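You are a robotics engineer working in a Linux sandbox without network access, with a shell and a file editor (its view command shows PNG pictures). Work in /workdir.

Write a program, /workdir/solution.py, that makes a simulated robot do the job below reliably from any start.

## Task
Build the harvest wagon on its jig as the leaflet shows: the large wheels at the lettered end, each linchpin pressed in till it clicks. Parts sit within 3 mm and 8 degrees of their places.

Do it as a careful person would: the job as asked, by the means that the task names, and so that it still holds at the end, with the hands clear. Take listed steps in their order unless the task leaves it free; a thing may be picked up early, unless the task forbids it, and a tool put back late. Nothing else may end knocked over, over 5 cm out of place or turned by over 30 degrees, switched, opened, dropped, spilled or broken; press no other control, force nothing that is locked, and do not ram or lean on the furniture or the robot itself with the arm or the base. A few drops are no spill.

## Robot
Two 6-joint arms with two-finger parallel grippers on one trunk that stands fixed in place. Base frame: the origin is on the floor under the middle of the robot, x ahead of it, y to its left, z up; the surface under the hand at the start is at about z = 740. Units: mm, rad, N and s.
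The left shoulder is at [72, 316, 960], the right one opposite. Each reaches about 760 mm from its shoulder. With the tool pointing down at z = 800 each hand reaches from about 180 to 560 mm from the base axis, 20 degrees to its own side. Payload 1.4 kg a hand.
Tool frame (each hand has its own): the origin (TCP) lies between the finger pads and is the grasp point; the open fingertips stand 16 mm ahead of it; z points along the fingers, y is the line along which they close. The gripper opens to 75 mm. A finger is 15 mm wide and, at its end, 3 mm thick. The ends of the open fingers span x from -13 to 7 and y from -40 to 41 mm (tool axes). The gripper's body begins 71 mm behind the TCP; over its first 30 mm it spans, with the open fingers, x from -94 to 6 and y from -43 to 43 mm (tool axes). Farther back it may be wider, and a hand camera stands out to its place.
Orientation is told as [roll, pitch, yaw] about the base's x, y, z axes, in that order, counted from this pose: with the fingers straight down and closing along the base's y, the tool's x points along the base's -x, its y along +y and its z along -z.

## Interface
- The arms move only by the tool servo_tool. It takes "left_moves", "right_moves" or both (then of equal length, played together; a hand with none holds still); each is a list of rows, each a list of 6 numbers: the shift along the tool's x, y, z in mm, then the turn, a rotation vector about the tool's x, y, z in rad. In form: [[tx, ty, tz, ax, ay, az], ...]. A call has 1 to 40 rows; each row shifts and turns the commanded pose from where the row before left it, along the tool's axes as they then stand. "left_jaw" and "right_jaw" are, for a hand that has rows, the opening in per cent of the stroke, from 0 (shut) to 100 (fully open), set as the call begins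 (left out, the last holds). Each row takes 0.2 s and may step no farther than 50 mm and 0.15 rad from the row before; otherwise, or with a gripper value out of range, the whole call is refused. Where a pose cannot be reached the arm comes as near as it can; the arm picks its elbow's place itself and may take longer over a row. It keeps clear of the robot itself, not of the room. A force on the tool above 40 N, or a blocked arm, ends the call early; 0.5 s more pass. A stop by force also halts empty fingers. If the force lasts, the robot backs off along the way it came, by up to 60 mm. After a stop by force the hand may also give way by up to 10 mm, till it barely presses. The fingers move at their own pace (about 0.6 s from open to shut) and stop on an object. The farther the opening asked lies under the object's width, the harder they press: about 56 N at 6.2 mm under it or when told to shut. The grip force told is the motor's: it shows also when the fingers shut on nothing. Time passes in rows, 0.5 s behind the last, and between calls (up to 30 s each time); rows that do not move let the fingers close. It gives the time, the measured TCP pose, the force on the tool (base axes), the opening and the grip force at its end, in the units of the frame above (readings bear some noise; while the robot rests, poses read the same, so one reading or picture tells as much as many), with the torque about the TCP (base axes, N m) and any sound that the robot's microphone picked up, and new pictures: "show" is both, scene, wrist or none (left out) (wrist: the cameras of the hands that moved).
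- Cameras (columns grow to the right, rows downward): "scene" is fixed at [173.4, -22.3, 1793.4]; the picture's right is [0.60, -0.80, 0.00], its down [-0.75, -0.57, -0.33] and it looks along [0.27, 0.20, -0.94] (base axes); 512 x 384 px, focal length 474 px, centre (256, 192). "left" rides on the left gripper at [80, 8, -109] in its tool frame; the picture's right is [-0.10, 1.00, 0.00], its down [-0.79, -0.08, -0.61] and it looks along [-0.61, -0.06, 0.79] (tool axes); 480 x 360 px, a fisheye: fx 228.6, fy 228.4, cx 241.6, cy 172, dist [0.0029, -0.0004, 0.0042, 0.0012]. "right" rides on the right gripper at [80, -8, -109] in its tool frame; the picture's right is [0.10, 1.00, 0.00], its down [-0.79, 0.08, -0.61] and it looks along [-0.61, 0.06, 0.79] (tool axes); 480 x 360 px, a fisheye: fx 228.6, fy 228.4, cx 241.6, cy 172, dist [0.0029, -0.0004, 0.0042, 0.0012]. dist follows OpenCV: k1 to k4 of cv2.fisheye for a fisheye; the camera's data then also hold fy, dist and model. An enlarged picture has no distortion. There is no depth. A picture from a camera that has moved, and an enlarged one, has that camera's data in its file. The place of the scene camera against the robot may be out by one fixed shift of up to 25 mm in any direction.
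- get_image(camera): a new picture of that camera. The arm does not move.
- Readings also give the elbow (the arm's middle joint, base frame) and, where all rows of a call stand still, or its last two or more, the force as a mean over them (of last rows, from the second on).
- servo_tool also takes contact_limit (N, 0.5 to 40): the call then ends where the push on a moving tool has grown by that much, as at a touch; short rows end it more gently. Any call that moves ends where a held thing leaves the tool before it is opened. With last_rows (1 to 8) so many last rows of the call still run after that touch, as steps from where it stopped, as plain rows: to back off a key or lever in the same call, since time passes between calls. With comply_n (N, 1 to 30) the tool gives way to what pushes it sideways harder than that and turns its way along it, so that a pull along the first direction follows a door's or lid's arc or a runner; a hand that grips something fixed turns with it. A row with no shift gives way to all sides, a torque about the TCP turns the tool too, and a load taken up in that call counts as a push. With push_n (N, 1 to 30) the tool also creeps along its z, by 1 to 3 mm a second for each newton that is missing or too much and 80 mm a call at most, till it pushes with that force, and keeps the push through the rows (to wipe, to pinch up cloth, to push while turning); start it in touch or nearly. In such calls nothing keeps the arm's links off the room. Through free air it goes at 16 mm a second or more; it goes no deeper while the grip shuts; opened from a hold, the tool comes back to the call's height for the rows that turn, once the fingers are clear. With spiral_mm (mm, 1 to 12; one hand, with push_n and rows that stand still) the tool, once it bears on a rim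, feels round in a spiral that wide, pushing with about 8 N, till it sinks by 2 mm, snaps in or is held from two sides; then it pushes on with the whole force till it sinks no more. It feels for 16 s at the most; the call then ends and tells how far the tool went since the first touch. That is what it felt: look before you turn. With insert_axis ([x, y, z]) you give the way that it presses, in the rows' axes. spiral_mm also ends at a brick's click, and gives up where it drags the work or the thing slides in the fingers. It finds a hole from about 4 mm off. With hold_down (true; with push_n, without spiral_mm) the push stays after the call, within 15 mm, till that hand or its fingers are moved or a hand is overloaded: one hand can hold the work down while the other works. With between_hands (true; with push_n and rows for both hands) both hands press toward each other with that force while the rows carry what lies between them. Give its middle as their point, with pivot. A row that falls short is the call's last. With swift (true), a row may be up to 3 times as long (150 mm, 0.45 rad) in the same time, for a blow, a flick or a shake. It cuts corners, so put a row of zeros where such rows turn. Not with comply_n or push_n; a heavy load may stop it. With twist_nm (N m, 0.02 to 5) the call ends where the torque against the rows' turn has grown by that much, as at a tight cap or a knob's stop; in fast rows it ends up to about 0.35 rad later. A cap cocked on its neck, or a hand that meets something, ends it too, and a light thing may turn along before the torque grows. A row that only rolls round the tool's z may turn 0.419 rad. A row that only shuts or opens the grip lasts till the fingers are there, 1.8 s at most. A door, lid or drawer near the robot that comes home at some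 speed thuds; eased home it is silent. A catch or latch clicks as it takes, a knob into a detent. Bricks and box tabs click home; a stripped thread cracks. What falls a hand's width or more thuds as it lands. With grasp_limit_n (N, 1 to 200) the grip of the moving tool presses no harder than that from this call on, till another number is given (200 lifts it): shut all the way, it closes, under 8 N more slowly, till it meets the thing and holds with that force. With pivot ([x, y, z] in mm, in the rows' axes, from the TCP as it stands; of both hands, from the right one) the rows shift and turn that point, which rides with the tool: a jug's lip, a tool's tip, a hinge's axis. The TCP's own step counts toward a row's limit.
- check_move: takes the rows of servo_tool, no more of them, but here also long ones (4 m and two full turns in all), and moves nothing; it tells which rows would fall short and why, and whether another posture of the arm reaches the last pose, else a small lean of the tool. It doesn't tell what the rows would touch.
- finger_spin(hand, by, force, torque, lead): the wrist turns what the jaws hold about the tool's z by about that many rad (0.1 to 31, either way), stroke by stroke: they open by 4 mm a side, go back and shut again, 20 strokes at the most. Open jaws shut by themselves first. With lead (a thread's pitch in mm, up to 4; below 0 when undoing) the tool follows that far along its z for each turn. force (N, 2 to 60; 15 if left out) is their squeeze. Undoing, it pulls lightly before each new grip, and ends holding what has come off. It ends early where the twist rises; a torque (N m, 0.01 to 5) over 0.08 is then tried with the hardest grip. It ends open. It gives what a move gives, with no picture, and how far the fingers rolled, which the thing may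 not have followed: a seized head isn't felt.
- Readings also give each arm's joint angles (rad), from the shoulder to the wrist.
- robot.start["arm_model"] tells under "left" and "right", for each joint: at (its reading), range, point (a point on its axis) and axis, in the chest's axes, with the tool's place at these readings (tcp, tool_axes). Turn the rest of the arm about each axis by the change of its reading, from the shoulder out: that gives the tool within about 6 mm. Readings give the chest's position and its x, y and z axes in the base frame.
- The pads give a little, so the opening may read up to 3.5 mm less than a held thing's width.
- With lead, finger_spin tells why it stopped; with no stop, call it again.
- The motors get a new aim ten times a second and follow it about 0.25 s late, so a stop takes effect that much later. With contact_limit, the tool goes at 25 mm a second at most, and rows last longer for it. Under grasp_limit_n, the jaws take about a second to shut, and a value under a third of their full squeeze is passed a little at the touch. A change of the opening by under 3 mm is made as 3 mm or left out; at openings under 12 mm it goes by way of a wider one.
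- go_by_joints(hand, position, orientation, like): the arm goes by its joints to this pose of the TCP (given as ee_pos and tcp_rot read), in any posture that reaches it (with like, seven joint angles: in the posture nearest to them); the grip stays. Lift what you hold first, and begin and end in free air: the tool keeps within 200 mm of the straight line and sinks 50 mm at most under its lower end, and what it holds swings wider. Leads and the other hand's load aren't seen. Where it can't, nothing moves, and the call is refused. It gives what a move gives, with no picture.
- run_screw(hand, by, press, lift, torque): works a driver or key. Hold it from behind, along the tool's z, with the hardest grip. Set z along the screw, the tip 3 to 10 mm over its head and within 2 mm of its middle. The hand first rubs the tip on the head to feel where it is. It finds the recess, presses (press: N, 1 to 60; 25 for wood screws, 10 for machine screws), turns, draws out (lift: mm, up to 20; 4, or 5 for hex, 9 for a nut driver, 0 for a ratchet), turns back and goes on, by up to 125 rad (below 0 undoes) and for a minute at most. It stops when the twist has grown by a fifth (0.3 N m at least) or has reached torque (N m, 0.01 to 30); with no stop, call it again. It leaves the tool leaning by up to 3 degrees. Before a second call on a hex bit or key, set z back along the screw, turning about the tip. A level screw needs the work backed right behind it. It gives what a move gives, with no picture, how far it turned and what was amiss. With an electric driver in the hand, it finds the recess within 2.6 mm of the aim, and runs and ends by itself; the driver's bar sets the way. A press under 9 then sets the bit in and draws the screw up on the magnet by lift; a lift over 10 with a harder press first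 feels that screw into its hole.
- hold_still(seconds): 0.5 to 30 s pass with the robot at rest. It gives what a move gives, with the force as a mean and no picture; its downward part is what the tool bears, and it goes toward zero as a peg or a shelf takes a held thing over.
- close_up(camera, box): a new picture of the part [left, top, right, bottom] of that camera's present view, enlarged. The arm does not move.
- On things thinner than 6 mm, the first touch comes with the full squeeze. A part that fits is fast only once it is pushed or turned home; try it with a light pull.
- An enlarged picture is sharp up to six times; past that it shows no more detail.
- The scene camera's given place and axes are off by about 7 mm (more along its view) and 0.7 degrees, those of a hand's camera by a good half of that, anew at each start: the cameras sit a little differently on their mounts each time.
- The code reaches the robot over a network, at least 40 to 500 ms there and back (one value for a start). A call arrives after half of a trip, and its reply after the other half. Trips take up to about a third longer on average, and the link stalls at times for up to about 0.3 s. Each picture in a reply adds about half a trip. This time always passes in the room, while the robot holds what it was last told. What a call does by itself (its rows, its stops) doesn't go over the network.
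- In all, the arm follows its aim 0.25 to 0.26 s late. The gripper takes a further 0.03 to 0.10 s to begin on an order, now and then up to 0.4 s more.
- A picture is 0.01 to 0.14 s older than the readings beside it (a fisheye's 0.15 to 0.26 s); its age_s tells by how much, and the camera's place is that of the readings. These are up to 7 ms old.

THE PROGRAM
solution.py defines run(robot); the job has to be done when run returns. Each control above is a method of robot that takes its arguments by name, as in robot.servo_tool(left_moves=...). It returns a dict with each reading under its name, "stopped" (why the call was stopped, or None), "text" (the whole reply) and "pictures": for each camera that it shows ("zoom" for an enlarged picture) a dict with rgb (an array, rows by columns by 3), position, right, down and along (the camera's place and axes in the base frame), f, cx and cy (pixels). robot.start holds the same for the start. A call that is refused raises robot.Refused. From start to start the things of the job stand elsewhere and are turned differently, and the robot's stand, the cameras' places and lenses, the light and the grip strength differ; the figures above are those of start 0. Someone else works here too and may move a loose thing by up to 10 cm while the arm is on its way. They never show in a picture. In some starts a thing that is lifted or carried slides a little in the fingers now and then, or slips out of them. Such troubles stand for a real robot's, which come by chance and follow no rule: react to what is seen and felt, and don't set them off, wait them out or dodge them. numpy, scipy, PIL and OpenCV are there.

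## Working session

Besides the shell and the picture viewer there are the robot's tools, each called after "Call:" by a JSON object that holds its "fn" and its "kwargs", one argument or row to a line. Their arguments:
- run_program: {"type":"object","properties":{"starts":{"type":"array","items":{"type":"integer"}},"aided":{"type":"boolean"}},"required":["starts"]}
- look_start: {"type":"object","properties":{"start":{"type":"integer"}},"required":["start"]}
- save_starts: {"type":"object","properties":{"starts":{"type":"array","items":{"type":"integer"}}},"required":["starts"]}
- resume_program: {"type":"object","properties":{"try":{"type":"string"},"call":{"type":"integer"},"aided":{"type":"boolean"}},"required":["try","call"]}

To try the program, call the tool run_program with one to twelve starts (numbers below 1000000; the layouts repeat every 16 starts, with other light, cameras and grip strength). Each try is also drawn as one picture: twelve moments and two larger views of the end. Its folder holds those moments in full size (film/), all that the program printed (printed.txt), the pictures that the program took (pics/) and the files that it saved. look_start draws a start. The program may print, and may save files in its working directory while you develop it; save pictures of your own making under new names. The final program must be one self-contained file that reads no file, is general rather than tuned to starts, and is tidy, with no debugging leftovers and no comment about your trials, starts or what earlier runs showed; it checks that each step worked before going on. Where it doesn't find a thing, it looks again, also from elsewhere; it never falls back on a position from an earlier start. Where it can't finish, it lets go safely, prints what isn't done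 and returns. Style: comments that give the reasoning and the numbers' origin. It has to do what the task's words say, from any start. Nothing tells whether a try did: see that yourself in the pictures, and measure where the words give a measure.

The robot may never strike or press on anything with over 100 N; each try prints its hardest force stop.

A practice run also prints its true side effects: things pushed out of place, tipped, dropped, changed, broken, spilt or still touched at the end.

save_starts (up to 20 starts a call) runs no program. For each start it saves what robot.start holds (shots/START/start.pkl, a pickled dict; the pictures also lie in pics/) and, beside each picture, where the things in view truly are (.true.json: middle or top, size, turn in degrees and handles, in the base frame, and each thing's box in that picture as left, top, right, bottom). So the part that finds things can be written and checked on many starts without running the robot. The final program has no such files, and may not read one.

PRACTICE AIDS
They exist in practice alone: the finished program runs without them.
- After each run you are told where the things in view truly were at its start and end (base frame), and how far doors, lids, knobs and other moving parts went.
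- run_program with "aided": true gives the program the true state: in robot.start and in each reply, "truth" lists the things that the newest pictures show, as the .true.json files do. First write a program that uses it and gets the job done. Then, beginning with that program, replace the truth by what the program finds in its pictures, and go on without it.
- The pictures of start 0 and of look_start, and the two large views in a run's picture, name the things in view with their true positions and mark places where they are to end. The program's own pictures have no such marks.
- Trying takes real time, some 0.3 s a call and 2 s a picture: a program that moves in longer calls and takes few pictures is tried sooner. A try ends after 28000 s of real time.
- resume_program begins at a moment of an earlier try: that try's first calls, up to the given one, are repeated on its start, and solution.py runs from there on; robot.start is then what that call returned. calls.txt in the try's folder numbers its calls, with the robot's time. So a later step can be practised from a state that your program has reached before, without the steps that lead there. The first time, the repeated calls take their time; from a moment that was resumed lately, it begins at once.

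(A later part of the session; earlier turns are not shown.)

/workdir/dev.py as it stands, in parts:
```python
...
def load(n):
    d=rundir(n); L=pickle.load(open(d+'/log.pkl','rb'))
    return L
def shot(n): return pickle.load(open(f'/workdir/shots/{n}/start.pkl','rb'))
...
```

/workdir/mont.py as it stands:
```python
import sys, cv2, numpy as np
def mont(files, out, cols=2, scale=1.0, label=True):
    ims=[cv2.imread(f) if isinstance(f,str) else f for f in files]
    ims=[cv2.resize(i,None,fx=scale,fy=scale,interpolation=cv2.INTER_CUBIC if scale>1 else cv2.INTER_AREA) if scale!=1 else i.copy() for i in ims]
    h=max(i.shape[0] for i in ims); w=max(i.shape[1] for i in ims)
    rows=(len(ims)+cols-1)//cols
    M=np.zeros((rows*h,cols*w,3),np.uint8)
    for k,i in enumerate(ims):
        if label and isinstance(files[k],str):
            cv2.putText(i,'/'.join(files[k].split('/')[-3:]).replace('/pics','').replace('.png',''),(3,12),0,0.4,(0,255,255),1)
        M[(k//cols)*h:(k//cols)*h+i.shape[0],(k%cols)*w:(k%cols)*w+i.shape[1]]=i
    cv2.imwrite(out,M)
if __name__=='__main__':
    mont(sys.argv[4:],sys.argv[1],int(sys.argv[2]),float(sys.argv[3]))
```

Call:
{"fn": "run_program", "kwargs": {
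  "starts": [17,18,19,20,21,23,24,26,28,29,30,31],
  "aided": true
}}

```text
start 17: the program ran to its end; ended at 98 s after 63 calls; force stops 0; side effects: none; picture: runs/023_start17/film.png
truly, at the start (base frame, mm): large wheel middle [509.0, 396.0, 775.0], turned -168.0 degrees; small wheel middle [617.0, 419.0, 769.0], turned 12.0 degrees; stake side middle [554.0, 467.0, 769.0], turned -78.0 degrees; large wheel middle [397.0, 85.0, 775.0], turned 163.0 degrees; small wheel middle [502.0, 54.0, 769.0], turned -16.0 degrees; stake side middle [435.0, 11.0, 769.0], turned -106.0 degrees; wagon pumpkin middle [612.0, 35.0, 766.0], turned -165.0 degrees; linchpin middle [256.0, 232.0, 745.0], turned 99.0 degrees; linchpin middle [403.0, 333.0, 745.0], turned 27.0 degrees; linchpin middle [283.0, 154.0, 745.0], turned 54.0 degrees; linchpin middle [290.0, 35.0, 745.0], turned 9.0 degrees; brown kit box wall top middle [430.0, -295.0, 741.0], turned to -0.0 degrees (shut 90.0, open 0.0); brown kit box front wall middle [430.0, -323.0, 741.0], turned to -0.0 degrees (shut 90.0, open 0.0); brown kit box inner wall middle [430.0, -268.0, 741.0], turned to 0.0 degrees (shut 90.0, open 0.0); brown kit box right front ear middle [319.0, -321.0, 741.0], turned to -0.0 degrees (shut 90.0, open 0.0); brown kit box middle [430.0, -428.0, 741.0], turned 180.0 degrees
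truly, at the end (base frame, mm): large wheel middle [509.0, 396.0, 775.0], turned -168.0 degrees; small wheel middle [617.0, 419.0, 769.0], turned 12.0 degrees; stake side middle [554.0, 467.0, 769.0], turned -78.0 degrees; large wheel middle [397.0, 85.0, 775.0], turned 163.0 degrees; small wheel middle [502.0, 54.0, 769.0], turned -16.0 degrees; stake side middle [435.0, 11.0, 769.0], turned -106.0 degrees; wagon pumpkin middle [612.0, 35.0, 766.0], turned -165.0 degrees; linchpin middle [256.0, 232.0, 745.0], turned 99.0 degrees; linchpin middle [403.0, 333.0, 745.0], turned 27.0 degrees; linchpin middle [283.0, 154.0, 745.0], turned 54.0 degrees; linchpin middle [290.0, 35.0, 745.0], turned 9.0 degrees; wheel rack middle [444.0, 40.0, 748.0], turned -106.0 degrees; wagon bed middle [508.0, 220.0, 805.0], turned -90.0 degrees; linchpin block middle [320.0, 220.0, 748.0], turned -90.0 degrees; wheel rack middle [560.0, 437.0, 748.0], turned -78.0 degrees; brown kit box inner wall middle [430.0, -268.0, 741.0], turned to 0.0 degrees (shut 90.0, open 0.0)
truly, parts that move: brown kit box wall top turns from 90 (shut) to 0 (open) degrees: -0 at the start, -0 to -0 on the way, -0 at the end; brown kit box front wall turns from 90 (shut) to 0 (open) degrees: -0 at the start, -0 to -0 on the way, -0 at the end; brown kit box inner wall turns from 90 (shut) to 0 (open) degrees: 0 at the start, 0 to 0 on the way, 0 at the end; brown kit box right front ear turns from 90 (shut) to 0 (open) degrees: -0 at the start, -0 to -0 on the way, -0 at the end; brown kit box right side turns from 90 (shut) to 0 (open) degrees: 0 at the start, 0 to 0 on the way, 0 at the end

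start 18: the program ran to its end; ended at 83 s after 57 calls; force stops 0; side effects: none; picture: runs/023_start18/film.png
truly, at the start (base frame, mm): large wheel middle [462.0, 351.0, 775.0], turned -159.0 degrees; small wheel middle [565.0, 390.0, 769.0], turned 20.0 degrees; stake side middle [495.0, 428.0, 769.0], turned -70.0 degrees; large wheel middle [301.0, 22.0, 775.0], turned -174.0 degrees; small wheel middle [410.0, 33.0, 769.0], turned 6.0 degrees; stake side middle [365.0, -32.0, 769.0], turned -84.0 degrees; wagon pumpkin middle [521.0, -4.0, 766.0], turned -106.0 degrees; linchpin middle [312.0, 238.0, 745.0], turned 10.0 degrees; linchpin middle [231.0, 244.0, 745.0], turned 91.0 degrees; linchpin middle [210.0, 164.0, 745.0], turned -17.0 degrees; linchpin middle [245.0, 108.0, 745.0], turned -175.0 degrees; brown kit box inner wall middle [380.0, -318.0, 741.0], turned to 0.0 degrees (shut 90.0, open 0.0); brown kit box wall top middle [380.0, -345.0, 741.0], turned to -0.0 degrees (shut 90.0, open 0.0); brown kit box front wall middle [380.0, -373.0, 741.0], turned to -0.0 degrees (shut 90.0, open 0.0); brown kit box left front ear middle [491.0, -371.0, 741.0], turned to -0.0 degrees (shut 90.0, open 0.0); brown kit box right front ear middle [269.0, -371.0, 741.0], turned to -0.0 degrees (shut 90.0, open 0.0)
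truly, at the end (base frame, mm): large wheel middle [462.0, 351.0, 775.0], turned -159.0 degrees; small wheel middle [565.0, 390.0, 769.0], turned 20.0 degrees; stake side middle [495.0, 428.0, 769.0], turned -70.0 degrees; large wheel middle [301.0, 22.0, 775.0], turned -174.0 degrees; small wheel middle [410.0, 33.0, 769.0], turned 6.0 degrees; stake side middle [365.0, -32.0, 769.0], turned -84.0 degrees; wagon pumpkin middle [521.0, -4.0, 766.0], turned -106.0 degrees; linchpin middle [312.0, 238.0, 745.0], turned 10.0 degrees; linchpin middle [231.0, 244.0, 745.0], turned 91.0 degrees; linchpin middle [210.0, 164.0, 745.0], turned -17.0 degrees; linchpin middle [245.0, 108.0, 745.0], turned -175.0 degrees; linchpin block middle [283.0, 226.0, 748.0], turned -96.0 degrees; wagon bed middle [458.0, 170.0, 805.0], turned -90.0 degrees; wheel rack middle [362.0, -2.0, 748.0], turned -84.0 degrees; wheel rack middle [506.0, 400.0, 748.0], turned -70.0 degrees
truly, parts that move: brown kit box inner wall turns from 90 (shut) to 0 (open) degrees: 0 at the start, 0 to 0 on the way, 0 at the end; brown kit box wall top turns from 90 (shut) to 0 (open) degrees: -0 at the start, -0 to -0 on the way, -0 at the end; brown kit box front wall turns from 90 (shut) to 0 (open) degrees: -0 at the start, -0 to -0 on the way, -0 at the end; brown kit box left front ear turns from 90 (shut) to 0 (open) degrees: -0 at the start, -0 to -0 on the way, -0 at the end; brown kit box right front ear turns from 90 (shut) to 0 (open) degrees: -0 at the start, -0 to -0 on the way, -0 at the end; brown kit box right side turns from 90 (shut) to 0 (open) degrees: 0 at the start, 0 to 0 on the way, 0 at the end

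start 19: the program ran to its end; ended at 88 s after 64 calls; force stops 0; side effects: none; picture: runs/023_start19/film.png
truly, at the start (base frame, mm): large wheel middle [442.0, 363.0, 775.0], turned -158.0 degrees; small wheel middle [544.0, 405.0, 769.0], turned 22.0 degrees; stake side middle [473.0, 441.0, 769.0], turned -68.0 degrees; large wheel middle [320.0, 20.0, 775.0], turned -171.0 degrees; small wheel middle [428.0, 37.0, 769.0], turned 9.0 degrees; stake side middle [386.0, -30.0, 769.0], turned -81.0 degrees; wagon pumpkin middle [548.0, 27.0, 766.0], turned 101.0 degrees; linchpin middle [282.0, 336.0, 745.0], turned -8.0 degrees; linchpin middle [342.0, 338.0, 745.0], turned 178.0 degrees; linchpin middle [320.0, 148.0, 757.0], turned -90.0 degrees; linchpin middle [347.0, 105.0, 745.0], turned -17.0 degrees; brown kit box inner wall middle [430.0, -318.0, 741.0], turned to 0.0 degrees (shut 90.0, open 0.0); brown kit box wall top middle [430.0, -345.0, 741.0], turned to -0.0 degrees (shut 90.0, open 0.0); brown kit box front wall middle [430.0, -373.0, 741.0], turned to -0.0 degrees (shut 90.0, open 0.0); brown kit box right front ear middle [319.0, -371.0, 741.0], turned to -0.0 degrees (shut 90.0, open 0.0); brown kit box left front ear middle [541.0, -371.0, 741.0], turned to -0.0 degrees (shut 90.0, open 0.0)
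truly, at the end (base frame, mm): large wheel middle [442.0, 363.0, 775.0], turned -158.0 degrees; small wheel middle [544.0, 405.0, 769.0], turned 22.0 degrees; stake side middle [473.0, 441.0, 769.0], turned -68.0 degrees; large wheel middle [320.0, 20.0, 775.0], turned -171.0 degrees; small wheel middle [428.0, 37.0, 769.0], turned 9.0 degrees; stake side middle [386.0, -30.0, 769.0], turned -81.0 degrees; wagon pumpkin middle [548.0, 27.0, 766.0], turned 101.0 degrees; linchpin middle [282.0, 336.0, 745.0], turned -8.0 degrees; linchpin middle [342.0, 338.0, 745.0], turned 178.0 degrees; linchpin middle [320.0, 148.0, 757.0], turned -90.0 degrees; linchpin middle [347.0, 105.0, 745.0], turned -17.0 degrees; wheel rack middle [382.0, 0.0, 748.0], turned -81.0 degrees; linchpin block middle [320.0, 170.0, 748.0], turned -90.0 degrees; wagon bed middle [508.0, 170.0, 805.0], turned -90.0 degrees; wheel rack middle [484.0, 413.0, 748.0], turned -68.0 degrees
truly, parts that move: brown kit box inner wall turns from 90 (shut) to 0 (open) degrees: 0 at the start, 0 to 0 on the way, 0 at the end; brown kit box wall top turns from 90 (shut) to 0 (open) degrees: -0 at the start, -0 to -0 on the way, -0 at the end; brown kit box front wall turns from 90 (shut) to 0 (open) degrees: -0 at the start, -0 to -0 on the way, -0 at the end; brown kit box right front ear turns from 90 (shut) to 0 (open) degrees: -0 at the start, -0 to -0 on the way, -0 at the end; brown kit box left front ear turns from 90 (shut) to 0 (open) degrees: -0 at the start, -0 to -0 on the way, -0 at the end; brown kit box right side turns from 90 (shut) to 0 (open) degrees: 0 at the start, 0 to 0 on the way, 0 at the end

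start 20: the program ran to its end; ended at 0 s after 0 calls; force stops 0; side effects: none; picture: runs/023_start20/film.png
truly, at the start (base frame, mm): large wheel middle [514.0, 443.0, 775.0], turned -160.0 degrees; small wheel middle [618.0, 480.0, 769.0], turned 19.0 degrees; stake side middle [549.0, 519.0, 769.0], turned -70.0 degrees; large wheel middle [426.0, 132.0, 775.0], turned 176.0 degrees; small wheel middle [536.0, 125.0, 769.0], turned -3.0 degrees; stake side middle [481.0, 68.0, 769.0], turned -94.0 degrees; wagon pumpkin middle [479.0, -38.0, 766.0], turned -89.0 degrees; linchpin middle [320.0, 292.0, 757.0], turned -90.0 degrees; linchpin middle [392.0, 416.0, 745.0], turned -149.0 degrees; linchpin middle [285.0, 201.0, 745.0], turned -123.0 degrees; linchpin middle [283.0, 135.0, 745.0], turned -106.0 degrees; brown kit box front wall middle [430.0, -273.0, 741.0], turned to -0.0 degrees (shut 90.0, open 0.0); brown kit box wall top middle [430.0, -245.0, 741.0], turned to -0.0 degrees (shut 90.0, open 0.0); brown kit box middle [430.0, -378.0, 741.0], turned 180.0 degrees; brown kit box right front ear middle [319.0, -271.0, 741.0], turned to -0.0 degrees (shut 90.0, open 0.0); brown kit box inner wall middle [430.0, -218.0, 741.0], turned to 0.0 degrees (shut 90.0, open 0.0)
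truly, at the end (base frame, mm): large wheel middle [514.0, 443.0, 775.0], turned -160.0 degrees; small wheel middle [618.0, 480.0, 769.0], turned 19.0 degrees; stake side middle [549.0, 519.0, 769.0], turned -70.0 degrees; large wheel middle [426.0, 132.0, 775.0], turned 176.0 degrees; small wheel middle [536.0, 125.0, 769.0], turned -3.0 degrees; stake side middle [481.0, 68.0, 769.0], turned -94.0 degrees; wagon pumpkin middle [479.0, -38.0, 766.0], turned -89.0 degrees; linchpin middle [320.0, 292.0, 757.0], turned -90.0 degrees; linchpin middle [392.0, 416.0, 745.0], turned -149.0 degrees; linchpin middle [285.0, 201.0, 745.0], turned -123.0 degrees; linchpin middle [283.0, 135.0, 745.0], turned -106.0 degrees; brown kit box front wall middle [430.0, -273.0, 741.0], turned to -0.0 degrees (shut 90.0, open 0.0); brown kit box wall top middle [430.0, -245.0, 741.0], turned to -0.0 degrees (shut 90.0, open 0.0); brown kit box middle [430.0, -378.0, 741.0], turned 180.0 degrees; brown kit box right front ear middle [319.0, -271.0, 741.0], turned to -0.0 degrees (shut 90.0, open 0.0); brown kit box inner wall middle [430.0, -218.0, 741.0], turned to 0.0 degrees (shut 90.0, open 0.0)
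truly, parts that move: brown kit box front wall turns from 90 (shut) to 0 (open) degrees: -0 at the start, -0 to -0 on the way, -0 at the end; brown kit box wall top turns from 90 (shut) to 0 (open) degrees: -0 at the start, -0 to -0 on the way, -0 at the end; brown kit box right front ear turns from 90 (shut) to 0 (open) degrees: -0 at the start, -0 to -0 on the way, -0 at the end; brown kit box inner wall turns from 90 (shut) to 0 (open) degrees: 0 at the start, 0 to 0 on the way, 0 at the end
CRASH <run_path>.Trouble: the wagon was not found

start 21: the program ran to its end; ended at 59 s after 51 calls; force stops 0; side effects: none; picture: runs/023_start21/film.png
truly, at the start (base frame, mm): large wheel middle [359.0, 349.0, 775.0], turned 178.0 degrees; small wheel middle [469.0, 345.0, 769.0], turned -3.0 degrees; stake side middle [419.0, 407.0, 769.0], turned -92.0 degrees; large wheel middle [467.0, 16.0, 775.0], turned -173.0 degrees; small wheel middle [576.0, 30.0, 769.0], turned 7.0 degrees; stake side middle [532.0, -36.0, 769.0], turned -83.0 degrees; wagon pumpkin middle [728.0, 72.0, 766.0], turned 176.0 degrees; linchpin middle [321.0, 200.0, 745.0], turned 77.0 degrees; linchpin middle [447.0, 291.0, 745.0], turned -178.0 degrees; linchpin middle [305.0, 151.0, 745.0], turned 103.0 degrees; linchpin middle [387.0, 15.0, 745.0], turned 13.0 degrees; brown kit box right front ear middle [369.0, -371.0, 741.0], turned to -0.0 degrees (shut 90.0, open 0.0); brown kit box inner wall middle [480.0, -318.0, 741.0], turned to 0.0 degrees (shut 90.0, open 0.0); brown kit box wall top middle [480.0, -345.0, 741.0], turned to -0.0 degrees (shut 90.0, open 0.0); brown kit box front wall middle [480.0, -373.0, 741.0], turned to -0.0 degrees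 (shut 90.0, open 0.0); brown kit box right side middle [369.0, -478.0, 741.0], turned to 0.0 degrees (shut 90.0, open 0.0)
truly, at the end (base frame, mm): large wheel middle [359.0, 349.0, 775.0], turned 178.0 degrees; small wheel middle [469.0, 345.0, 769.0], turned -3.0 degrees; stake side middle [419.0, 407.0, 769.0], turned -92.0 degrees; large wheel middle [467.0, 16.0, 775.0], turned -173.0 degrees; small wheel middle [576.0, 30.0, 769.0], turned 7.0 degrees; stake side middle [532.0, -36.0, 769.0], turned -83.0 degrees; wagon pumpkin middle [728.0, 72.0, 766.0], turned 176.0 degrees; linchpin middle [321.0, 200.0, 745.0], turned 77.0 degrees; linchpin middle [447.0, 291.0, 745.0], turned -178.0 degrees; linchpin middle [305.0, 151.0, 745.0], turned 103.0 degrees; linchpin middle [387.0, 15.0, 745.0], turned 13.0 degrees; wagon bed middle [558.0, 170.0, 805.0], turned -90.0 degrees; linchpin block middle [370.0, 170.0, 748.0], turned -90.0 degrees; brown kit box right front ear middle [369.0, -371.0, 741.0], turned to -0.0 degrees (shut 90.0, open 0.0); wheel rack middle [528.0, -7.0, 748.0], turned -83.0 degrees; wheel rack middle [418.0, 377.0, 748.0], turned -92.0 degrees
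truly, parts that move: brown kit box right front ear turns from 90 (shut) to 0 (open) degrees: -0 at the start, -0 to -0 on the way, -0 at the end; brown kit box inner wall turns from 90 (shut) to 0 (open) degrees: 0 at the start, 0 to 0 on the way, 0 at the end; brown kit box wall top turns from 90 (shut) to 0 (open) degrees: -0 at the start, -0 to -0 on the way, -0 at the end; brown kit box front wall turns from 90 (shut) to 0 (open) degrees: -0 at the start, -0 to -0 on the way, -0 at the end; brown kit box right side turns from 90 (shut) to 0 (open) degrees: 0 at the start, 0 to 0 on the way, 0 at the end
CRASH <run_path>.Trouble: the left arm could not be calibrated

start 23: the program ran to its end; ended at 89 s after 59 calls; force stops 0; side effects: none; picture: runs/023_start23/film.png
truly, at the start (base frame, mm): large wheel middle [375.0, 437.0, 775.0], turned 152.0 degrees; small wheel middle [472.0, 385.0, 769.0], turned -28.0 degrees; stake side middle [454.0, 463.0, 769.0], turned -118.0 degrees; large wheel middle [338.0, 89.0, 775.0], turned 174.0 degrees; small wheel middle [447.0, 77.0, 769.0], turned -6.0 degrees; stake side middle [389.0, 23.0, 769.0], turned -96.0 degrees; wagon pumpkin middle [602.0, -37.0, 766.0], turned 43.0 degrees; linchpin middle [254.0, 383.0, 745.0], turned -157.0 degrees; linchpin middle [305.0, 375.0, 745.0], turned 89.0 degrees; linchpin middle [324.0, 220.0, 757.0], turned -89.0 degrees; linchpin middle [294.0, 197.0, 745.0], turned 176.0 degrees; brown kit box wall top middle [430.0, -295.0, 741.0], turned to -0.0 degrees (shut 90.0, open 0.0); brown kit box front wall middle [430.0, -323.0, 741.0], turned to -0.0 degrees (shut 90.0, open 0.0); brown kit box inner wall middle [430.0, -268.0, 741.0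], turned to 0.0 degrees (shut 90.0, open 0.0); brown kit box right front ear middle [319.0, -321.0, 741.0], turned to -0.0 degrees (shut 90.0, open 0.0); brown kit box middle [430.0, -428.0, 741.0], turned 180.0 degrees
truly, at the end (base frame, mm): large wheel middle [375.0, 437.0, 775.0], turned 152.0 degrees; small wheel middle [472.0, 385.0, 769.0], turned -28.0 degrees; stake side middle [454.0, 463.0, 769.0], turned -118.0 degrees; large wheel middle [338.0, 89.0, 775.0], turned 174.0 degrees; small wheel middle [447.0, 77.0, 769.0], turned -6.0 degrees; stake side middle [389.0, 23.0, 769.0], turned -96.0 degrees; wagon pumpkin middle [602.0, -37.0, 766.0], turned 43.0 degrees; linchpin middle [254.0, 383.0, 745.0], turned -157.0 degrees; linchpin middle [305.0, 375.0, 745.0], turned 89.0 degrees; linchpin middle [324.0, 220.0, 757.0], turned -89.0 degrees; linchpin middle [294.0, 197.0, 745.0], turned 176.0 degrees; wheel rack middle [440.0, 436.0, 748.0], turned -118.0 degrees; linchpin block middle [324.0, 242.0, 748.0], turned -89.0 degrees; wagon bed middle [508.0, 220.0, 805.0], turned -90.0 degrees; wheel rack middle [392.0, 53.0, 748.0], turned -96.0 degrees
truly, parts that move: brown kit box wall top turns from 90 (shut) to 0 (open) degrees: -0 at the start, -0 to -0 on the way, -0 at the end; brown kit box front wall turns from 90 (shut) to 0 (open) degrees: -0 at the start, -0 to -0 on the way, -0 at the end; brown kit box inner wall turns from 90 (shut) to 0 (open) degrees: 0 at the start, 0 to 0 on the way, 0 at the end; brown kit box right front ear turns from 90 (shut) to 0 (open) degrees: -0 at the start, -0 to -0 on the way, -0 at the end; brown kit box right side turns from 90 (shut) to 0 (open) degrees: 0 at the start, 0 to 0 on the way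, 0 at the end

start 24: the program ran to its end; ended at 61 s after 54 calls; force stops 0; side effects: none; picture: runs/023_start24/film.png
truly, at the start (base frame, mm): large wheel middle [412.0, 443.0, 775.0], turned -160.0 degrees; small wheel middle [515.0, 481.0, 769.0], turned 20.0 degrees; stake side middle [445.0, 519.0, 769.0], turned -70.0 degrees; large wheel middle [447.0, 87.0, 775.0], turned -168.0 degrees; small wheel middle [554.0, 110.0, 769.0], turned 12.0 degrees; stake side middle [516.0, 41.0, 769.0], turned -78.0 degrees; wagon pumpkin middle [729.0, 36.0, 766.0], turned 10.0 degrees; linchpin middle [331.0, 284.0, 745.0], turned -42.0 degrees; linchpin middle [335.0, 380.0, 745.0], turned 164.0 degrees; linchpin middle [410.0, 290.0, 745.0], turned 90.0 degrees; linchpin middle [342.0, 152.0, 745.0], turned 94.0 degrees; brown kit box right front ear middle [369.0, -271.0, 741.0], turned to -0.0 degrees (shut 90.0, open 0.0); brown kit box right side middle [369.0, -378.0, 741.0], turned to 0.0 degrees (shut 90.0, open 0.0); brown kit box front wall middle [480.0, -273.0, 741.0], turned to -0.0 degrees (shut 90.0, open 0.0); brown kit box wall top middle [480.0, -245.0, 741.0], turned to -0.0 degrees (shut 90.0, open 0.0); brown kit box middle [480.0, -378.0, 741.0], turned 180.0 degrees
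truly, at the end (base frame, mm): large wheel middle [412.0, 443.0, 775.0], turned -160.0 degrees; small wheel middle [515.0, 481.0, 769.0], turned 20.0 degrees; stake side middle [445.0, 519.0, 769.0], turned -70.0 degrees; large wheel middle [447.0, 87.0, 775.0], turned -168.0 degrees; small wheel middle [554.0, 110.0, 769.0], turned 12.0 degrees; stake side middle [516.0, 41.0, 769.0], turned -78.0 degrees; wagon pumpkin middle [729.0, 36.0, 766.0], turned 10.0 degrees; linchpin middle [331.0, 284.0, 745.0], turned -42.0 degrees; linchpin middle [335.0, 380.0, 745.0], turned 164.0 degrees; linchpin middle [410.0, 290.0, 745.0], turned 90.0 degrees; linchpin middle [342.0, 152.0, 745.0], turned 94.0 degrees; wagon bed middle [558.0, 270.0, 805.0], turned -90.0 degrees; linchpin block middle [370.0, 270.0, 748.0], turned -90.0 degrees; wheel rack middle [510.0, 70.0, 748.0], turned -78.0 degrees; brown kit box right front ear middle [369.0, -271.0, 741.0], turned to -0.0 degrees (shut 90.0, open 0.0); brown kit box right side middle [369.0, -378.0, 741.0], turned to 0.0 degrees (shut 90.0, open 0.0)
truly, parts that move: brown kit box right front ear turns from 90 (shut) to 0 (open) degrees: -0 at the start, -0 to -0 on the way, -0 at the end; brown kit box right side turns from 90 (shut) to 0 (open) degrees: 0 at the start, 0 to 0 on the way, 0 at the end; brown kit box front wall turns from 90 (shut) to 0 (open) degrees: -0 at the start, -0 to -0 on the way, -0 at the end; brown kit box wall top turns from 90 (shut) to 0 (open) degrees: -0 at the start, -0 to -0 on the way, -0 at the end; brown kit box right back ear turns from 90 (shut) to 0 (open) degrees: 0 at the start, 0 to 0 on the way, 0 at the end
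CRASH <run_path>.Trouble: the left arm could not be calibrated

start 26: the program ran to its end; ended at 0 s after 0 calls; force stops 0; side effects: none; picture: runs/023_start26/film.png
truly, at the start (base frame, mm): large wheel middle [429.0, 314.0, 775.0], turned -169.0 degrees; small wheel middle [537.0, 335.0, 769.0], turned 11.0 degrees; stake side middle [475.0, 384.0, 769.0], turned -79.0 degrees; large wheel middle [326.0, -37.0, 775.0], turned -179.0 degrees; small wheel middle [436.0, -35.0, 769.0], turned 1.0 degrees; stake side middle [385.0, -96.0, 769.0], turned -89.0 degrees; wagon pumpkin middle [441.0, -204.0, 766.0], turned -84.0 degrees; linchpin middle [357.0, 167.0, 745.0], turned -54.0 degrees; linchpin middle [383.0, 235.0, 745.0], turned -25.0 degrees; linchpin middle [261.0, 110.0, 745.0], turned -128.0 degrees; linchpin middle [267.0, 51.0, 745.0], turned 92.0 degrees; wheel rack middle [385.0, -66.0, 748.0], turned -89.0 degrees; linchpin block middle [320.0, 120.0, 748.0], turned -90.0 degrees; wagon bed middle [508.0, 120.0, 805.0], turned -90.0 degrees; wheel rack middle [481.0, 354.0, 748.0], turned -79.0 degrees; brown kit box inner wall middle [430.0, -368.0, 741.0], turned to 0.0 degrees (shut 90.0, open 0.0)
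truly, at the end (base frame, mm): large wheel middle [429.0, 314.0, 775.0], turned -169.0 degrees; small wheel middle [537.0, 335.0, 769.0], turned 11.0 degrees; stake side middle [475.0, 384.0, 769.0], turned -79.0 degrees; large wheel middle [326.0, -37.0, 775.0], turned -179.0 degrees; small wheel middle [436.0, -35.0, 769.0], turned 1.0 degrees; stake side middle [385.0, -96.0, 769.0], turned -89.0 degrees; wagon pumpkin middle [441.0, -204.0, 766.0], turned -84.0 degrees; linchpin middle [357.0, 167.0, 745.0], turned -54.0 degrees; linchpin middle [383.0, 235.0, 745.0], turned -25.0 degrees; linchpin middle [261.0, 110.0, 745.0], turned -128.0 degrees; linchpin middle [267.0, 51.0, 745.0], turned 92.0 degrees; wheel rack middle [385.0, -66.0, 748.0], turned -89.0 degrees; linchpin block middle [320.0, 120.0, 748.0], turned -90.0 degrees; wagon bed middle [508.0, 120.0, 805.0], turned -90.0 degrees; wheel rack middle [481.0, 354.0, 748.0], turned -79.0 degrees; brown kit box inner wall middle [430.0, -368.0, 741.0], turned to 0.0 degrees (shut 90.0, open 0.0)
truly, parts that move: brown kit box inner wall turns from 90 (shut) to 0 (open) degrees: 0 at the start, 0 to 0 on the way, 0 at the end
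CRASH <run_path>.Trouble: the wagon was not found

start 28: the program ran to its end; ended at 0 s after 0 calls; force stops 0; side effects: none; picture: runs/023_start28/film.png
truly, at the start (base frame, mm): large wheel middle [396.0, 152.0, 775.0], turned -173.0 degrees; small wheel middle [505.0, 166.0, 769.0], turned 7.0 degrees; stake side middle [446.0, 219.0, 769.0], turned -83.0 degrees; large wheel middle [336.0, -201.0, 775.0], turned 178.0 degrees; small wheel middle [446.0, -204.0, 769.0], turned -1.0 degrees; stake side middle [393.0, -263.0, 769.0], turned -92.0 degrees; wagon pumpkin middle [560.0, -184.0, 766.0], turned 16.0 degrees; linchpin middle [301.0, 139.0, 745.0], turned 78.0 degrees; linchpin middle [224.0, 102.0, 745.0], turned -117.0 degrees; linchpin middle [232.0, -173.0, 745.0], turned 89.0 degrees; linchpin middle [308.0, 2.0, 745.0], turned -67.0 degrees; linchpin block middle [270.0, -30.0, 748.0], turned -90.0 degrees; wagon bed middle [458.0, -30.0, 805.0], turned -90.0 degrees; wheel rack middle [450.0, 189.0, 748.0], turned -83.0 degrees; wheel rack middle [394.0, -233.0, 748.0], turned -92.0 degrees
truly, at the end (base frame, mm): large wheel middle [396.0, 152.0, 775.0], turned -173.0 degrees; small wheel middle [505.0, 166.0, 769.0], turned 7.0 degrees; stake side middle [446.0, 219.0, 769.0], turned -83.0 degrees; large wheel middle [336.0, -201.0, 775.0], turned 178.0 degrees; small wheel middle [446.0, -204.0, 769.0], turned -1.0 degrees; stake side middle [393.0, -263.0, 769.0], turned -92.0 degrees; wagon pumpkin middle [560.0, -184.0, 766.0], turned 16.0 degrees; linchpin middle [301.0, 139.0, 745.0], turned 78.0 degrees; linchpin middle [224.0, 102.0, 745.0], turned -117.0 degrees; linchpin middle [232.0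, -173.0, 745.0], turned 89.0 degrees; linchpin middle [308.0, 2.0, 745.0], turned -67.0 degrees; linchpin block middle [270.0, -30.0, 748.0], turned -90.0 degrees; wagon bed middle [458.0, -30.0, 805.0], turned -90.0 degrees; wheel rack middle [450.0, 189.0, 748.0], turned -83.0 degrees; wheel rack middle [394.0, -233.0, 748.0], turned -92.0 degrees
CRASH <run_path>.Trouble: the wagon was not found

start 29: the program ran to its end; ended at 76 s after 60 calls; force stops 0; side effects: none; picture: runs/023_start29/film.png
truly, at the start (base frame, mm): large wheel middle [432.0, 192.0, 775.0], turned -179.0 degrees; small wheel middle [542.0, 195.0, 769.0], turned 1.0 degrees; stake side middle [489.0, 254.0, 769.0], turned -89.0 degrees; large wheel middle [301.0, -115.0, 775.0], turned -159.0 degrees; small wheel middle [404.0, -76.0, 769.0], turned 21.0 degrees; stake side middle [377.0, -150.0, 769.0], turned -69.0 degrees; wagon pumpkin middle [631.0, -167.0, 766.0], turned 178.0 degrees; linchpin middle [229.0, 79.0, 745.0], turned -67.0 degrees; linchpin middle [240.0, 283.0, 745.0], turned 131.0 degrees; linchpin middle [225.0, 27.0, 745.0], turned -72.0 degrees; linchpin middle [298.0, 55.0, 757.0], turned -85.0 degrees; brown kit box right front ear middle [269.0, -471.0, 741.0], turned to -0.0 degrees (shut 90.0, open 0.0); brown kit box inner wall middle [380.0, -418.0, 741.0], turned to 0.0 degrees (shut 90.0, open 0.0); brown kit box wall top middle [380.0, -445.0, 741.0], turned to -0.0 degrees (shut 90.0, open 0.0); brown kit box front wall middle [380.0, -473.0, 741.0], turned to -0.0 degrees (shut 90.0, open 0.0); linchpin block middle [292.0, 121.0, 748.0], turned -85.0 degrees
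truly, at the end (base frame, mm): large wheel middle [432.0, 192.0, 775.0], turned -179.0 degrees; small wheel middle [542.0, 195.0, 769.0], turned 1.0 degrees; stake side middle [489.0, 254.0, 769.0], turned -89.0 degrees; large wheel middle [301.0, -115.0, 775.0], turned -159.0 degrees; small wheel middle [404.0, -76.0, 769.0], turned 21.0 degrees; stake side middle [377.0, -150.0, 769.0], turned -69.0 degrees; wagon pumpkin middle [631.0, -167.0, 766.0], turned 178.0 degrees; linchpin middle [229.0, 79.0, 745.0], turned -67.0 degrees; linchpin middle [240.0, 283.0, 745.0], turned 131.0 degrees; linchpin middle [225.0, 27.0, 745.0], turned -72.0 degrees; linchpin middle [298.0, 55.0, 757.0], turned -85.0 degrees; wheel rack middle [366.0, -122.0, 748.0], turned -69.0 degrees; wagon bed middle [458.0, 70.0, 805.0], turned -90.0 degrees; linchpin block middle [292.0, 121.0, 748.0], turned -85.0 degrees; wheel rack middle [489.0, 224.0, 748.0], turned -89.0 degrees; brown kit box inner wall middle [380.0, -418.0, 741.0], turned to 0.0 degrees (shut 90.0, open 0.0)
truly, parts that move: brown kit box right front ear turns from 90 (shut) to 0 (open) degrees: -0 at the start, -0 to -0 on the way, -0 at the end; brown kit box inner wall turns from 90 (shut) to 0 (open) degrees: 0 at the start, 0 to 0 on the way, 0 at the end; brown kit box wall top turns from 90 (shut) to 0 (open) degrees: -0 at the start, -0 to -0 on the way, -0 at the end; brown kit box front wall turns from 90 (shut) to 0 (open) degrees: -0 at the start, -0 to -0 on the way, -0 at the end; brown kit box right side turns from 90 (shut) to 0 (open) degrees: 0 at the start, 0 to 0 on the way, 0 at the end

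start 30: the program ran to its end; ended at 90 s after 61 calls; force stops 0; side effects: none; picture: runs/023_start30/film.png
truly, at the start (base frame, mm): large wheel middle [450.0, 351.0, 775.0], turned -164.0 degrees; small wheel middle [556.0, 382.0, 769.0], turned 16.0 degrees; stake side middle [489.0, 425.0, 769.0], turned -74.0 degrees; large wheel middle [620.0, 10.0, 775.0], turned 158.0 degrees; small wheel middle [722.0, -30.0, 769.0], turned -21.0 degrees; stake side middle [652.0, -67.0, 769.0], turned -112.0 degrees; wagon pumpkin middle [418.0, -26.0, 766.0], turned 136.0 degrees; linchpin middle [457.0, 204.0, 745.0], turned 77.0 degrees; linchpin middle [396.0, 275.0, 745.0], turned -82.0 degrees; linchpin middle [448.0, 47.0, 745.0], turned -86.0 degrees; linchpin middle [398.0, 62.0, 745.0], turned 44.0 degrees; brown kit box right front ear middle [419.0, -371.0, 741.0], turned to -0.0 degrees (shut 90.0, open 0.0); brown kit box right side middle [419.0, -478.0, 741.0], turned to 0.0 degrees (shut 90.0, open 0.0); linchpin block middle [420.0, 170.0, 748.0], turned -90.0 degrees; brown kit box front wall middle [530.0, -373.0, 741.0], turned to -0.0 degrees (shut 90.0, open 0.0); brown kit box wall top middle [530.0, -345.0, 741.0], turned to -0.0 degrees (shut 90.0, open 0.0)
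truly, at the end (base frame, mm): large wheel middle [450.0, 351.0, 775.0], turned -164.0 degrees; small wheel middle [556.0, 382.0, 769.0], turned 16.0 degrees; stake side middle [489.0, 425.0, 769.0], turned -74.0 degrees; large wheel middle [620.0, 10.0, 775.0], turned 158.0 degrees; small wheel middle [722.0, -30.0, 769.0], turned -21.0 degrees; stake side middle [652.0, -67.0, 769.0], turned -112.0 degrees; wagon pumpkin middle [418.0, -26.0, 766.0], turned 136.0 degrees; linchpin middle [457.0, 204.0, 745.0], turned 77.0 degrees; linchpin middle [396.0, 275.0, 745.0], turned -82.0 degrees; linchpin middle [448.0, 47.0, 745.0], turned -86.0 degrees; linchpin middle [398.0, 62.0, 745.0], turned 44.0 degrees; linchpin block middle [420.0, 170.0, 748.0], turned -90.0 degrees; wagon bed middle [608.0, 170.0, 805.0], turned -90.0 degrees; wheel rack middle [498.0, 396.0, 748.0], turned -74.0 degrees; wheel rack middle [663.0, -39.0, 748.0], turned -112.0 degrees
truly, parts that move: brown kit box right front ear turns from 90 (shut) to 0 (open) degrees: -0 at the start, -0 to -0 on the way, -0 at the end; brown kit box right side turns from 90 (shut) to 0 (open) degrees: 0 at the start, 0 to 0 on the way, 0 at the end; brown kit box front wall turns from 90 (shut) to 0 (open) degrees: -0 at the start, -0 to -0 on the way, -0 at the end; brown kit box wall top turns from 90 (shut) to 0 (open) degrees: -0 at the start, -0 to -0 on the way, -0 at the end; brown kit box inner wall turns from 90 (shut) to 0 (open) degrees: 0 at the start, 0 to 0 on the way, 0 at the end

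start 31: the program ran to its end; ended at 104 s after 72 calls; force stops 0; side effects: none; picture: runs/023_start31/film.png
truly, at the start (base frame, mm): large wheel middle [375.0, 392.0, 775.0], turned 174.0 degrees; small wheel middle [484.0, 381.0, 769.0], turned -6.0 degrees; stake side middle [439.0, 446.0, 769.0], turned -96.0 degrees; large wheel middle [337.0, 15.0, 775.0], turned -175.0 degrees; small wheel middle [447.0, 25.0, 769.0], turned 5.0 degrees; stake side middle [400.0, -39.0, 769.0], turned -85.0 degrees; wagon pumpkin middle [559.0, 0.0, 766.0], turned -122.0 degrees; linchpin middle [228.0, 196.0, 745.0], turned -35.0 degrees; linchpin middle [305.0, 279.0, 745.0], turned -15.0 degrees; linchpin middle [234.0, 132.0, 745.0], turned -127.0 degrees; linchpin middle [311.0, 99.0, 745.0], turned -13.0 degrees; brown kit box inner wall middle [380.0, -318.0, 741.0], turned to 0.0 degrees (shut 90.0, open 0.0); brown kit box wall top middle [380.0, -345.0, 741.0], turned to -0.0 degrees (shut 90.0, open 0.0); brown kit box front wall middle [380.0, -373.0, 741.0], turned to -0.0 degrees (shut 90.0, open 0.0); brown kit box left front ear middle [491.0, -371.0, 741.0], turned to -0.0 degrees (shut 90.0, open 0.0); brown kit box right front ear middle [269.0, -371.0, 741.0], turned to -0.0 degrees (shut 90.0, open 0.0)
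truly, at the end (base frame, mm): large wheel middle [375.0, 392.0, 775.0], turned 174.0 degrees; small wheel middle [484.0, 381.0, 769.0], turned -6.0 degrees; stake side middle [439.0, 446.0, 769.0], turned -96.0 degrees; large wheel middle [337.0, 15.0, 775.0], turned -175.0 degrees; small wheel middle [447.0, 25.0, 769.0], turned 5.0 degrees; stake side middle [400.0, -39.0, 769.0], turned -85.0 degrees; wagon pumpkin middle [559.0, 0.0, 766.0], turned -122.0 degrees; linchpin middle [228.0, 196.0, 745.0], turned -35.0 degrees; linchpin middle [305.0, 279.0, 745.0], turned -15.0 degrees; linchpin middle [234.0, 132.0, 745.0], turned -127.0 degrees; linchpin middle [311.0, 99.0, 745.0], turned -13.0 degrees; wagon bed middle [458.0, 170.0, 805.0], turned -90.0 degrees; wheel rack middle [398.0, -9.0, 748.0], turned -85.0 degrees; linchpin block middle [272.0, 151.0, 748.0], turned -90.0 degrees; wheel rack middle [436.0, 416.0, 748.0], turned -96.0 degrees; wagon leaflet middle [738.0, 213.0, 873.0], turned -94.0 degrees
truly, parts that move: brown kit box inner wall turns from 90 (shut) to 0 (open) degrees: 0 at the start, 0 to 0 on the way, 0 at the end; brown kit box wall top turns from 90 (shut) to 0 (open) degrees: -0 at the start, -0 to -0 on the way, -0 at the end; brown kit box front wall turns from 90 (shut) to 0 (open) degrees: -0 at the start, -0 to -0 on the way, -0 at the end; brown kit box left front ear turns from 90 (shut) to 0 (open) degrees: -0 at the start, -0 to -0 on the way, -0 at the end; brown kit box right front ear turns from 90 (shut) to 0 (open) degrees: -0 at the start, -0 to -0 on the way, -0 at the end; brown kit box right side turns from 90 (shut) to 0 (open) degrees: 0 at the start, 0 to 0 on the way, 0 at the end
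```

```bash
cd /workdir; python3 mont.py v/b.png 3 0.9 runs/023_start2{0,6,8}/pics/000_scene.png; for s in 21 24; do grep -v "^  File\|^    " runs/023_start$s/dev.txt | cut -c1-130 | sed 's/  */ /g' | head -24; done; ls runs/023_start20 runs/023_start20/pics
```

```text
[4 9s] fit WAGON sight_wagon pics [4] agree 0.96 n 181/198 move [ 7.45 -15.21 -14.95] [0.11 1.59 2.04] sd [0.58 0.99 1.38]
[5 9s] fit WAGON sight_wagon pics [4, 5] agree 0.93 n 546/694 move [-0.04 0.44 1.16] [-0.42 0.41 -0.2 ] sd [0.19 0.32 0.45]
[20 18s] fit WAGON sight_wagon pics [20] agree 0.80 n 75/95 move [12.05 -3.16 1.57] [-1.69 -0.33 -0.09] sd [2.79 1.12 2.09]
[23 25s] fit WAGON sight_wagon pics [23] agree 0.91 n 107/117 move [18.71 7.56 5.75] [-2.19 -0.89 -0.2 ] sd [2.66 1.34 2.32]
[24 25s] fit WAGON sight_wagon pics [23, 24] agree 0.94 n 441/518 move [-0.05 0.42 0.39] [ 0.41 -0.28 0.11] sd [0.49 0.27 0.4
[29 32s] fit WAGON sight_wagon pics [29] agree 0.88 n 136/164 move [ 6.57 26.67 1.1 ] [ 0.22 1.97 -0.73] sd [1.62 0.55 2.15]
[30 32s] fit WAGON sight_wagon pics [29, 30] agree 0.95 n 580/657 move [-1.01 0.34 1.03] [0.02 0.14 0.11] sd [0.29 0.12 0.41]
[34 37s] fit WAGON sight_wagon pics [34] agree 0.93 n 192/219 move [-1.91 2.12 -5.38] [-1.05 -0.22 -0.33] sd [0.41 0.49 1.33]
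[35 37s] fit WAGON sight_wagon pics [34, 35] agree 0.92 n 569/656 move [-0.45 0.11 0.48] [-0.23 -0.06 -0.03] sd [0.14 0.15 0.3
[36 37s] fit TIPS place_camera pics [6, 25, 31, 36] agree 0.49 n 99/204 move [-3.39 -0.04 -2.48] [ 0.01 0. -0.02] sd [0.62 0.
[39 42s] fit WAGON sight_wagon pics [39] agree 0.87 n 146/179 move [2.51 4.08 0.47] [-1.18 0.35 -0.47] sd [1.2 0.71 1.53]
[40 42s] fit WAGON sight_wagon pics [39, 40] agree 0.93 n 569/653 move [-0.86 0.04 0.78] [-0.15 -0.09 0.01] sd [0.29 0.17 0.4
[41 42s] fit TIPS place_camera pics [6, 25, 31, 36, 41] agree 0.49 n 116/235 move [-3.42 -0.13 -2.13] [ 0.02 0.01 -0.03] sd [0.
[44 52s] fit WAGON sight_wagon pics [44] agree 0.88 n 100/118 move [ 0.78 -4.13 0.53] [ 1.86 -0.26 1.17] sd [2.48 3.21 2.44]
[45 52s] fit WAGON sight_wagon pics [44, 45] agree 0.93 n 411/529 move [-0.87 1.24 1.31] [ 0.12 -0.08 0.03] sd [0.59 0.79 0.5
[46 52s] fit TIPS place_camera pics [6, 25, 31, 36, 41, 46] agree 0.52 n 153/294 move [-3.48 -0.12 -2.26] [ 0.02 0.01 -0.03] sd
[49 59s] fit WAGON sight_wagon pics [49] agree 0.95 n 166/185 move [ 0.32 -3.26 -2.59] [ 0.89 -0.12 0.62] sd [0.97 0.51 1.54]
[50 59s] fit WAGON sight_wagon pics [49, 50] agree 0.96 n 579/633 move [-0.39 0.2 1.07] [ 0.55 0.06 -0.03] sd [0.22 0.13 0.4
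[51 59s] fit TIPS place_camera pics [6, 25, 31, 36, 41, 46, 51] agree 0.52 n 178/343 move [-3.47 -0.12 -2.26] [ 0.02 0.01 -0.04
[51 59s] Traceback (most recent call last):
<run_path>.Trouble: the left arm could not be calibrated

[51 59s] real 65 cpu 8 pictures 34
[4 8s] fit WAGON sight_wagon pics [4] agree 0.89 n 159/188 move [ -7.91 -26.9 -20.11] [ 0.26 2.45 -0.05] sd [0.53 0.73 1.53]
[5 8s] fit WAGON sight_wagon pics [4, 5] agree 0.00 n 0/0 move [0. 0. 0.] [0. 0. 0.] sd [10. 10. 10.]
[8 17s] fit WAGON sight_wagon pics [8] agree 0.92 n 72/80 move [ 8.32 -8.8 -26.77] [-0. 3. -0.48] sd [4. 1.31 3.33]
[11 22s] fit WAGON sight_wagon pics [11] agree 0.89 n 140/168 move [ 7.25 -15.92 -20.47] [-1.47 2.23 0.03] sd [0.83 0.42 1.75
[12 22s] fit WAGON sight_wagon pics [11, 12] agree 0.00 n 0/0 move [0. 0. 0.] [0. 0. 0.] sd [10. 10. 10.]
[15 28s] fit WAGON sight_wagon pics [15] agree 0.92 n 118/133 move [ 10.29 -0.07 -15.59] [ 0.74 1.87 -0.66] sd [2.24 2.09 2.92
[16 28s] fit WAGON sight_wagon pics [15, 16] agree 0.95 n 377/455 move [-1.52 -0.98 1.66] [0.09 0.57 0.32] sd [0.43 0.38 0.54]
[31 37s] fit WAGON sight_wagon pics [31] agree 0.92 n 164/192 move [-6.42 -5.74 -7.9 ] [0.19 0.91 0.22] sd [0.36 0.34 1.14]
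[32 37s] fit WAGON sight_wagon pics [31, 32] agree 0.92 n 468/554 move [-0.38 -0.1 0.55] [-0.03 0.06 -0.03] sd [0.13 0.11 0.3
[42 47s] fit WAGON sight_wagon pics [42] agree 0.79 n 78/103 move [ 4.72 -20.79 1.31] [-0.76 0.22 -0.9 ] sd [1.95 0.84 1.22]
[45 53s] fit WAGON sight_wagon pics [45] agree 0.87 n 88/100 move [ 2.31 -28.64 8.18] [-0.54 -0.72 -0.28] sd [4.24 2.95 3.73]
[46 53s] fit WAGON sight_wagon pics [45, 46] agree 0.90 n 233/324 move [-0.21 0.48 0.92] [-0.43 -0.24 -0.15] sd [1.47 0.79 1.2
[52 61s] fit WAGON sight_wagon pics [52] agree 0.94 n 123/131 move [ 2.86 -6.68 -0.91] [ 0.51 -0.73 0.74] sd [1.53 0.81 1.38]
[53 61s] fit WAGON sight_wagon pics [52, 53] agree 0.95 n 437/492 move [-0.01 0.04 0.57] [ 0.02 -0.1 -0.01] sd [0.39 0.21 0.3
[54 61s] fit TIPS place_camera pics [17, 33, 47, 54] agree 0.52 n 102/196 move [-3.39 -2.78 -4.15] [ 0.02 0.01 -0.03] sd [0.48 
[54 61s] Traceback (most recent call last):
<run_path>.Trouble: the left arm could not be calibrated

[54 61s] real 83 cpu 9 pictures 37
runs/023_start20:
dev.txt
film
film.png
log.pkl
pics
printed.txt
solution.py

runs/023_start20/pics:
000_left.json
000_left.png
000_right.json
000_right.png
000_scene.json
000_scene.png
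```

View /workdir/v/b.png

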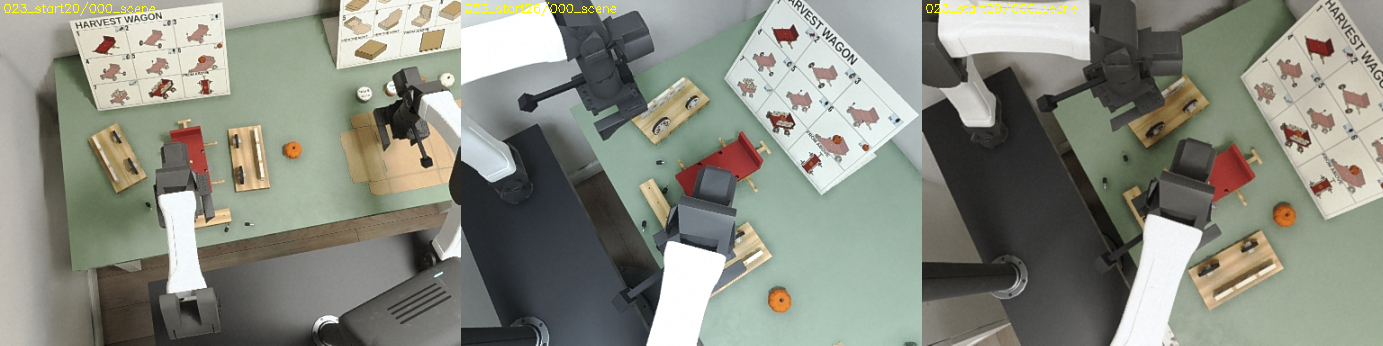

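```bash
cd /workdir; grep -h "TIPS" runs/023_start*/dev.txt | awk '{print $1,$(NF-0)}' >/dev/null; for s in 17 18 19 23 29 30 31; do echo -n "$s: "; grep -h "TIPS" runs/023_start$s/dev.txt | grep -o "agree [0-9.]* n [0-9/]*" | tr '\n' ';'; grep missing runs/023_start$s/dev.txt | cut -d' ' -f3-6; done; python3 ov.py 23 21 4 0.7 6 25 31 36; cp v/a.png v/b.png; python3 ov.py 23 24 4 0.7 17 33 47 54; python3 mont.py v/c.png 1 1 v/b.png v/a.png; python3 - <<'E'
from dev import *
for n in range(16):
    s=shot(n); print(n,np.round(s['left_ee_pos']),np.round(s['right_ee_pos']),np.round(s['pictures']['scene']['position']),end=' | ' if n%2==0 else '\n')
for n in (20,26,28):
    for c in ('left','right','scene'): print(n,c,np.round(json.load(open(f'runs/023_start{n}/pics/000_{c}.json'))['position']),end=' ')
    print()
E
```

```text
17: agree 0.87 n 174/200;agree 0.44 n 91/208;agree 0.83 n 219/265;missing [] /workdir/runs/023_start17
18: agree 0.85 n 173/204;agree 0.91 n 192/212;missing [] /workdir/runs/023_start18
19: agree 0.87 n 177/204;agree 0.80 n 176/220;missing [] /workdir/runs/023_start19
23: agree 0.95 n 178/188;agree 0.86 n 166/192;missing [] /workdir/runs/023_start23
29: agree 0.90 n 173/192;agree 0.79 n 145/184;missing [] /workdir/runs/023_start29
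30: agree 0.91 n 175/192;agree 0.90 n 184/204;missing [] /workdir/runs/023_start30
31: agree 0.53 n 105/200;agree 0.51 n 119/235;agree 0.84 n 222/264;agree 0.77 n 157/204;missing [] /workdir/runs/023_start31
4
4
0 [ 192.  525. 1007.] [ 395. -298.  884.] [ 173.  -22. 1793.] | 1 [ 273.  350. 1007.] [ 313. -367. 1004.] [ 275.   58. 1814.]
2 [ 273.  285. 1007.] [ 399. -303.  884.] [ 195. -144. 1767.] | 3 [ 170.  533. 1008.] [ 398. -300.  883.] [ 258. -198. 1769.]
4 [ 272.  347. 1007.] [ 398. -298.  884.] [ 176.  -58. 1783.] | 5 [ 256.  300. 1007.] [ 308. -380. 1005.] [ 305.  -36. 1840.]
6 [ 268.   57. 1007.] [ 283. -176. 1028.] [ 128. -976. 1671.] | 7 [ 225.  325. 1007.] [ 399. -301.  883.] [ 180. -222. 1824.]
8 [ 156.  540. 1007.] [ 398. -298.  884.] [  90.   62. 2176.] | 9 [ 235.  493. 1007.] [ 286. -427. 1005.] [ 168.   35. 1825.]
10 [ 289.  270. 1007.] [ 271.  -32. 1007.] [ 276. -559. 1394.] | 11 [ 313.  241. 1007.] [ 399. -298.  884.] [ 248. -431. 1624.]
12 [ 306.  131. 1008.] [ 260.  -87. 1007.] [ 218. -624. 1489.] | 13 [ 326.  224. 1007.] [ 288. -419. 1004.] [ 198. -288. 1809.]
14 [ 196.  524. 1007.] [ 303. -387. 1005.] [  42.  -62. 2176.] | 15 [ 316.  433. 1008.] [ 399. -298.  883.] [ 192.   76. 1794.]
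20 left [ 185.  301. 1116.] 20 right [ 318. -309.  993.] 20 scene [  37.  222. 2124.] 
26 left [ 201.  285. 1117.] 26 right [ 186.  -64. 1116.] 26 scene [ 244. -127. 1695.] 
28 left [ 210.  171. 1117.] 28 right [ 179.  -93. 1116.] 28 scene [ 230. -153. 1750.] 
```

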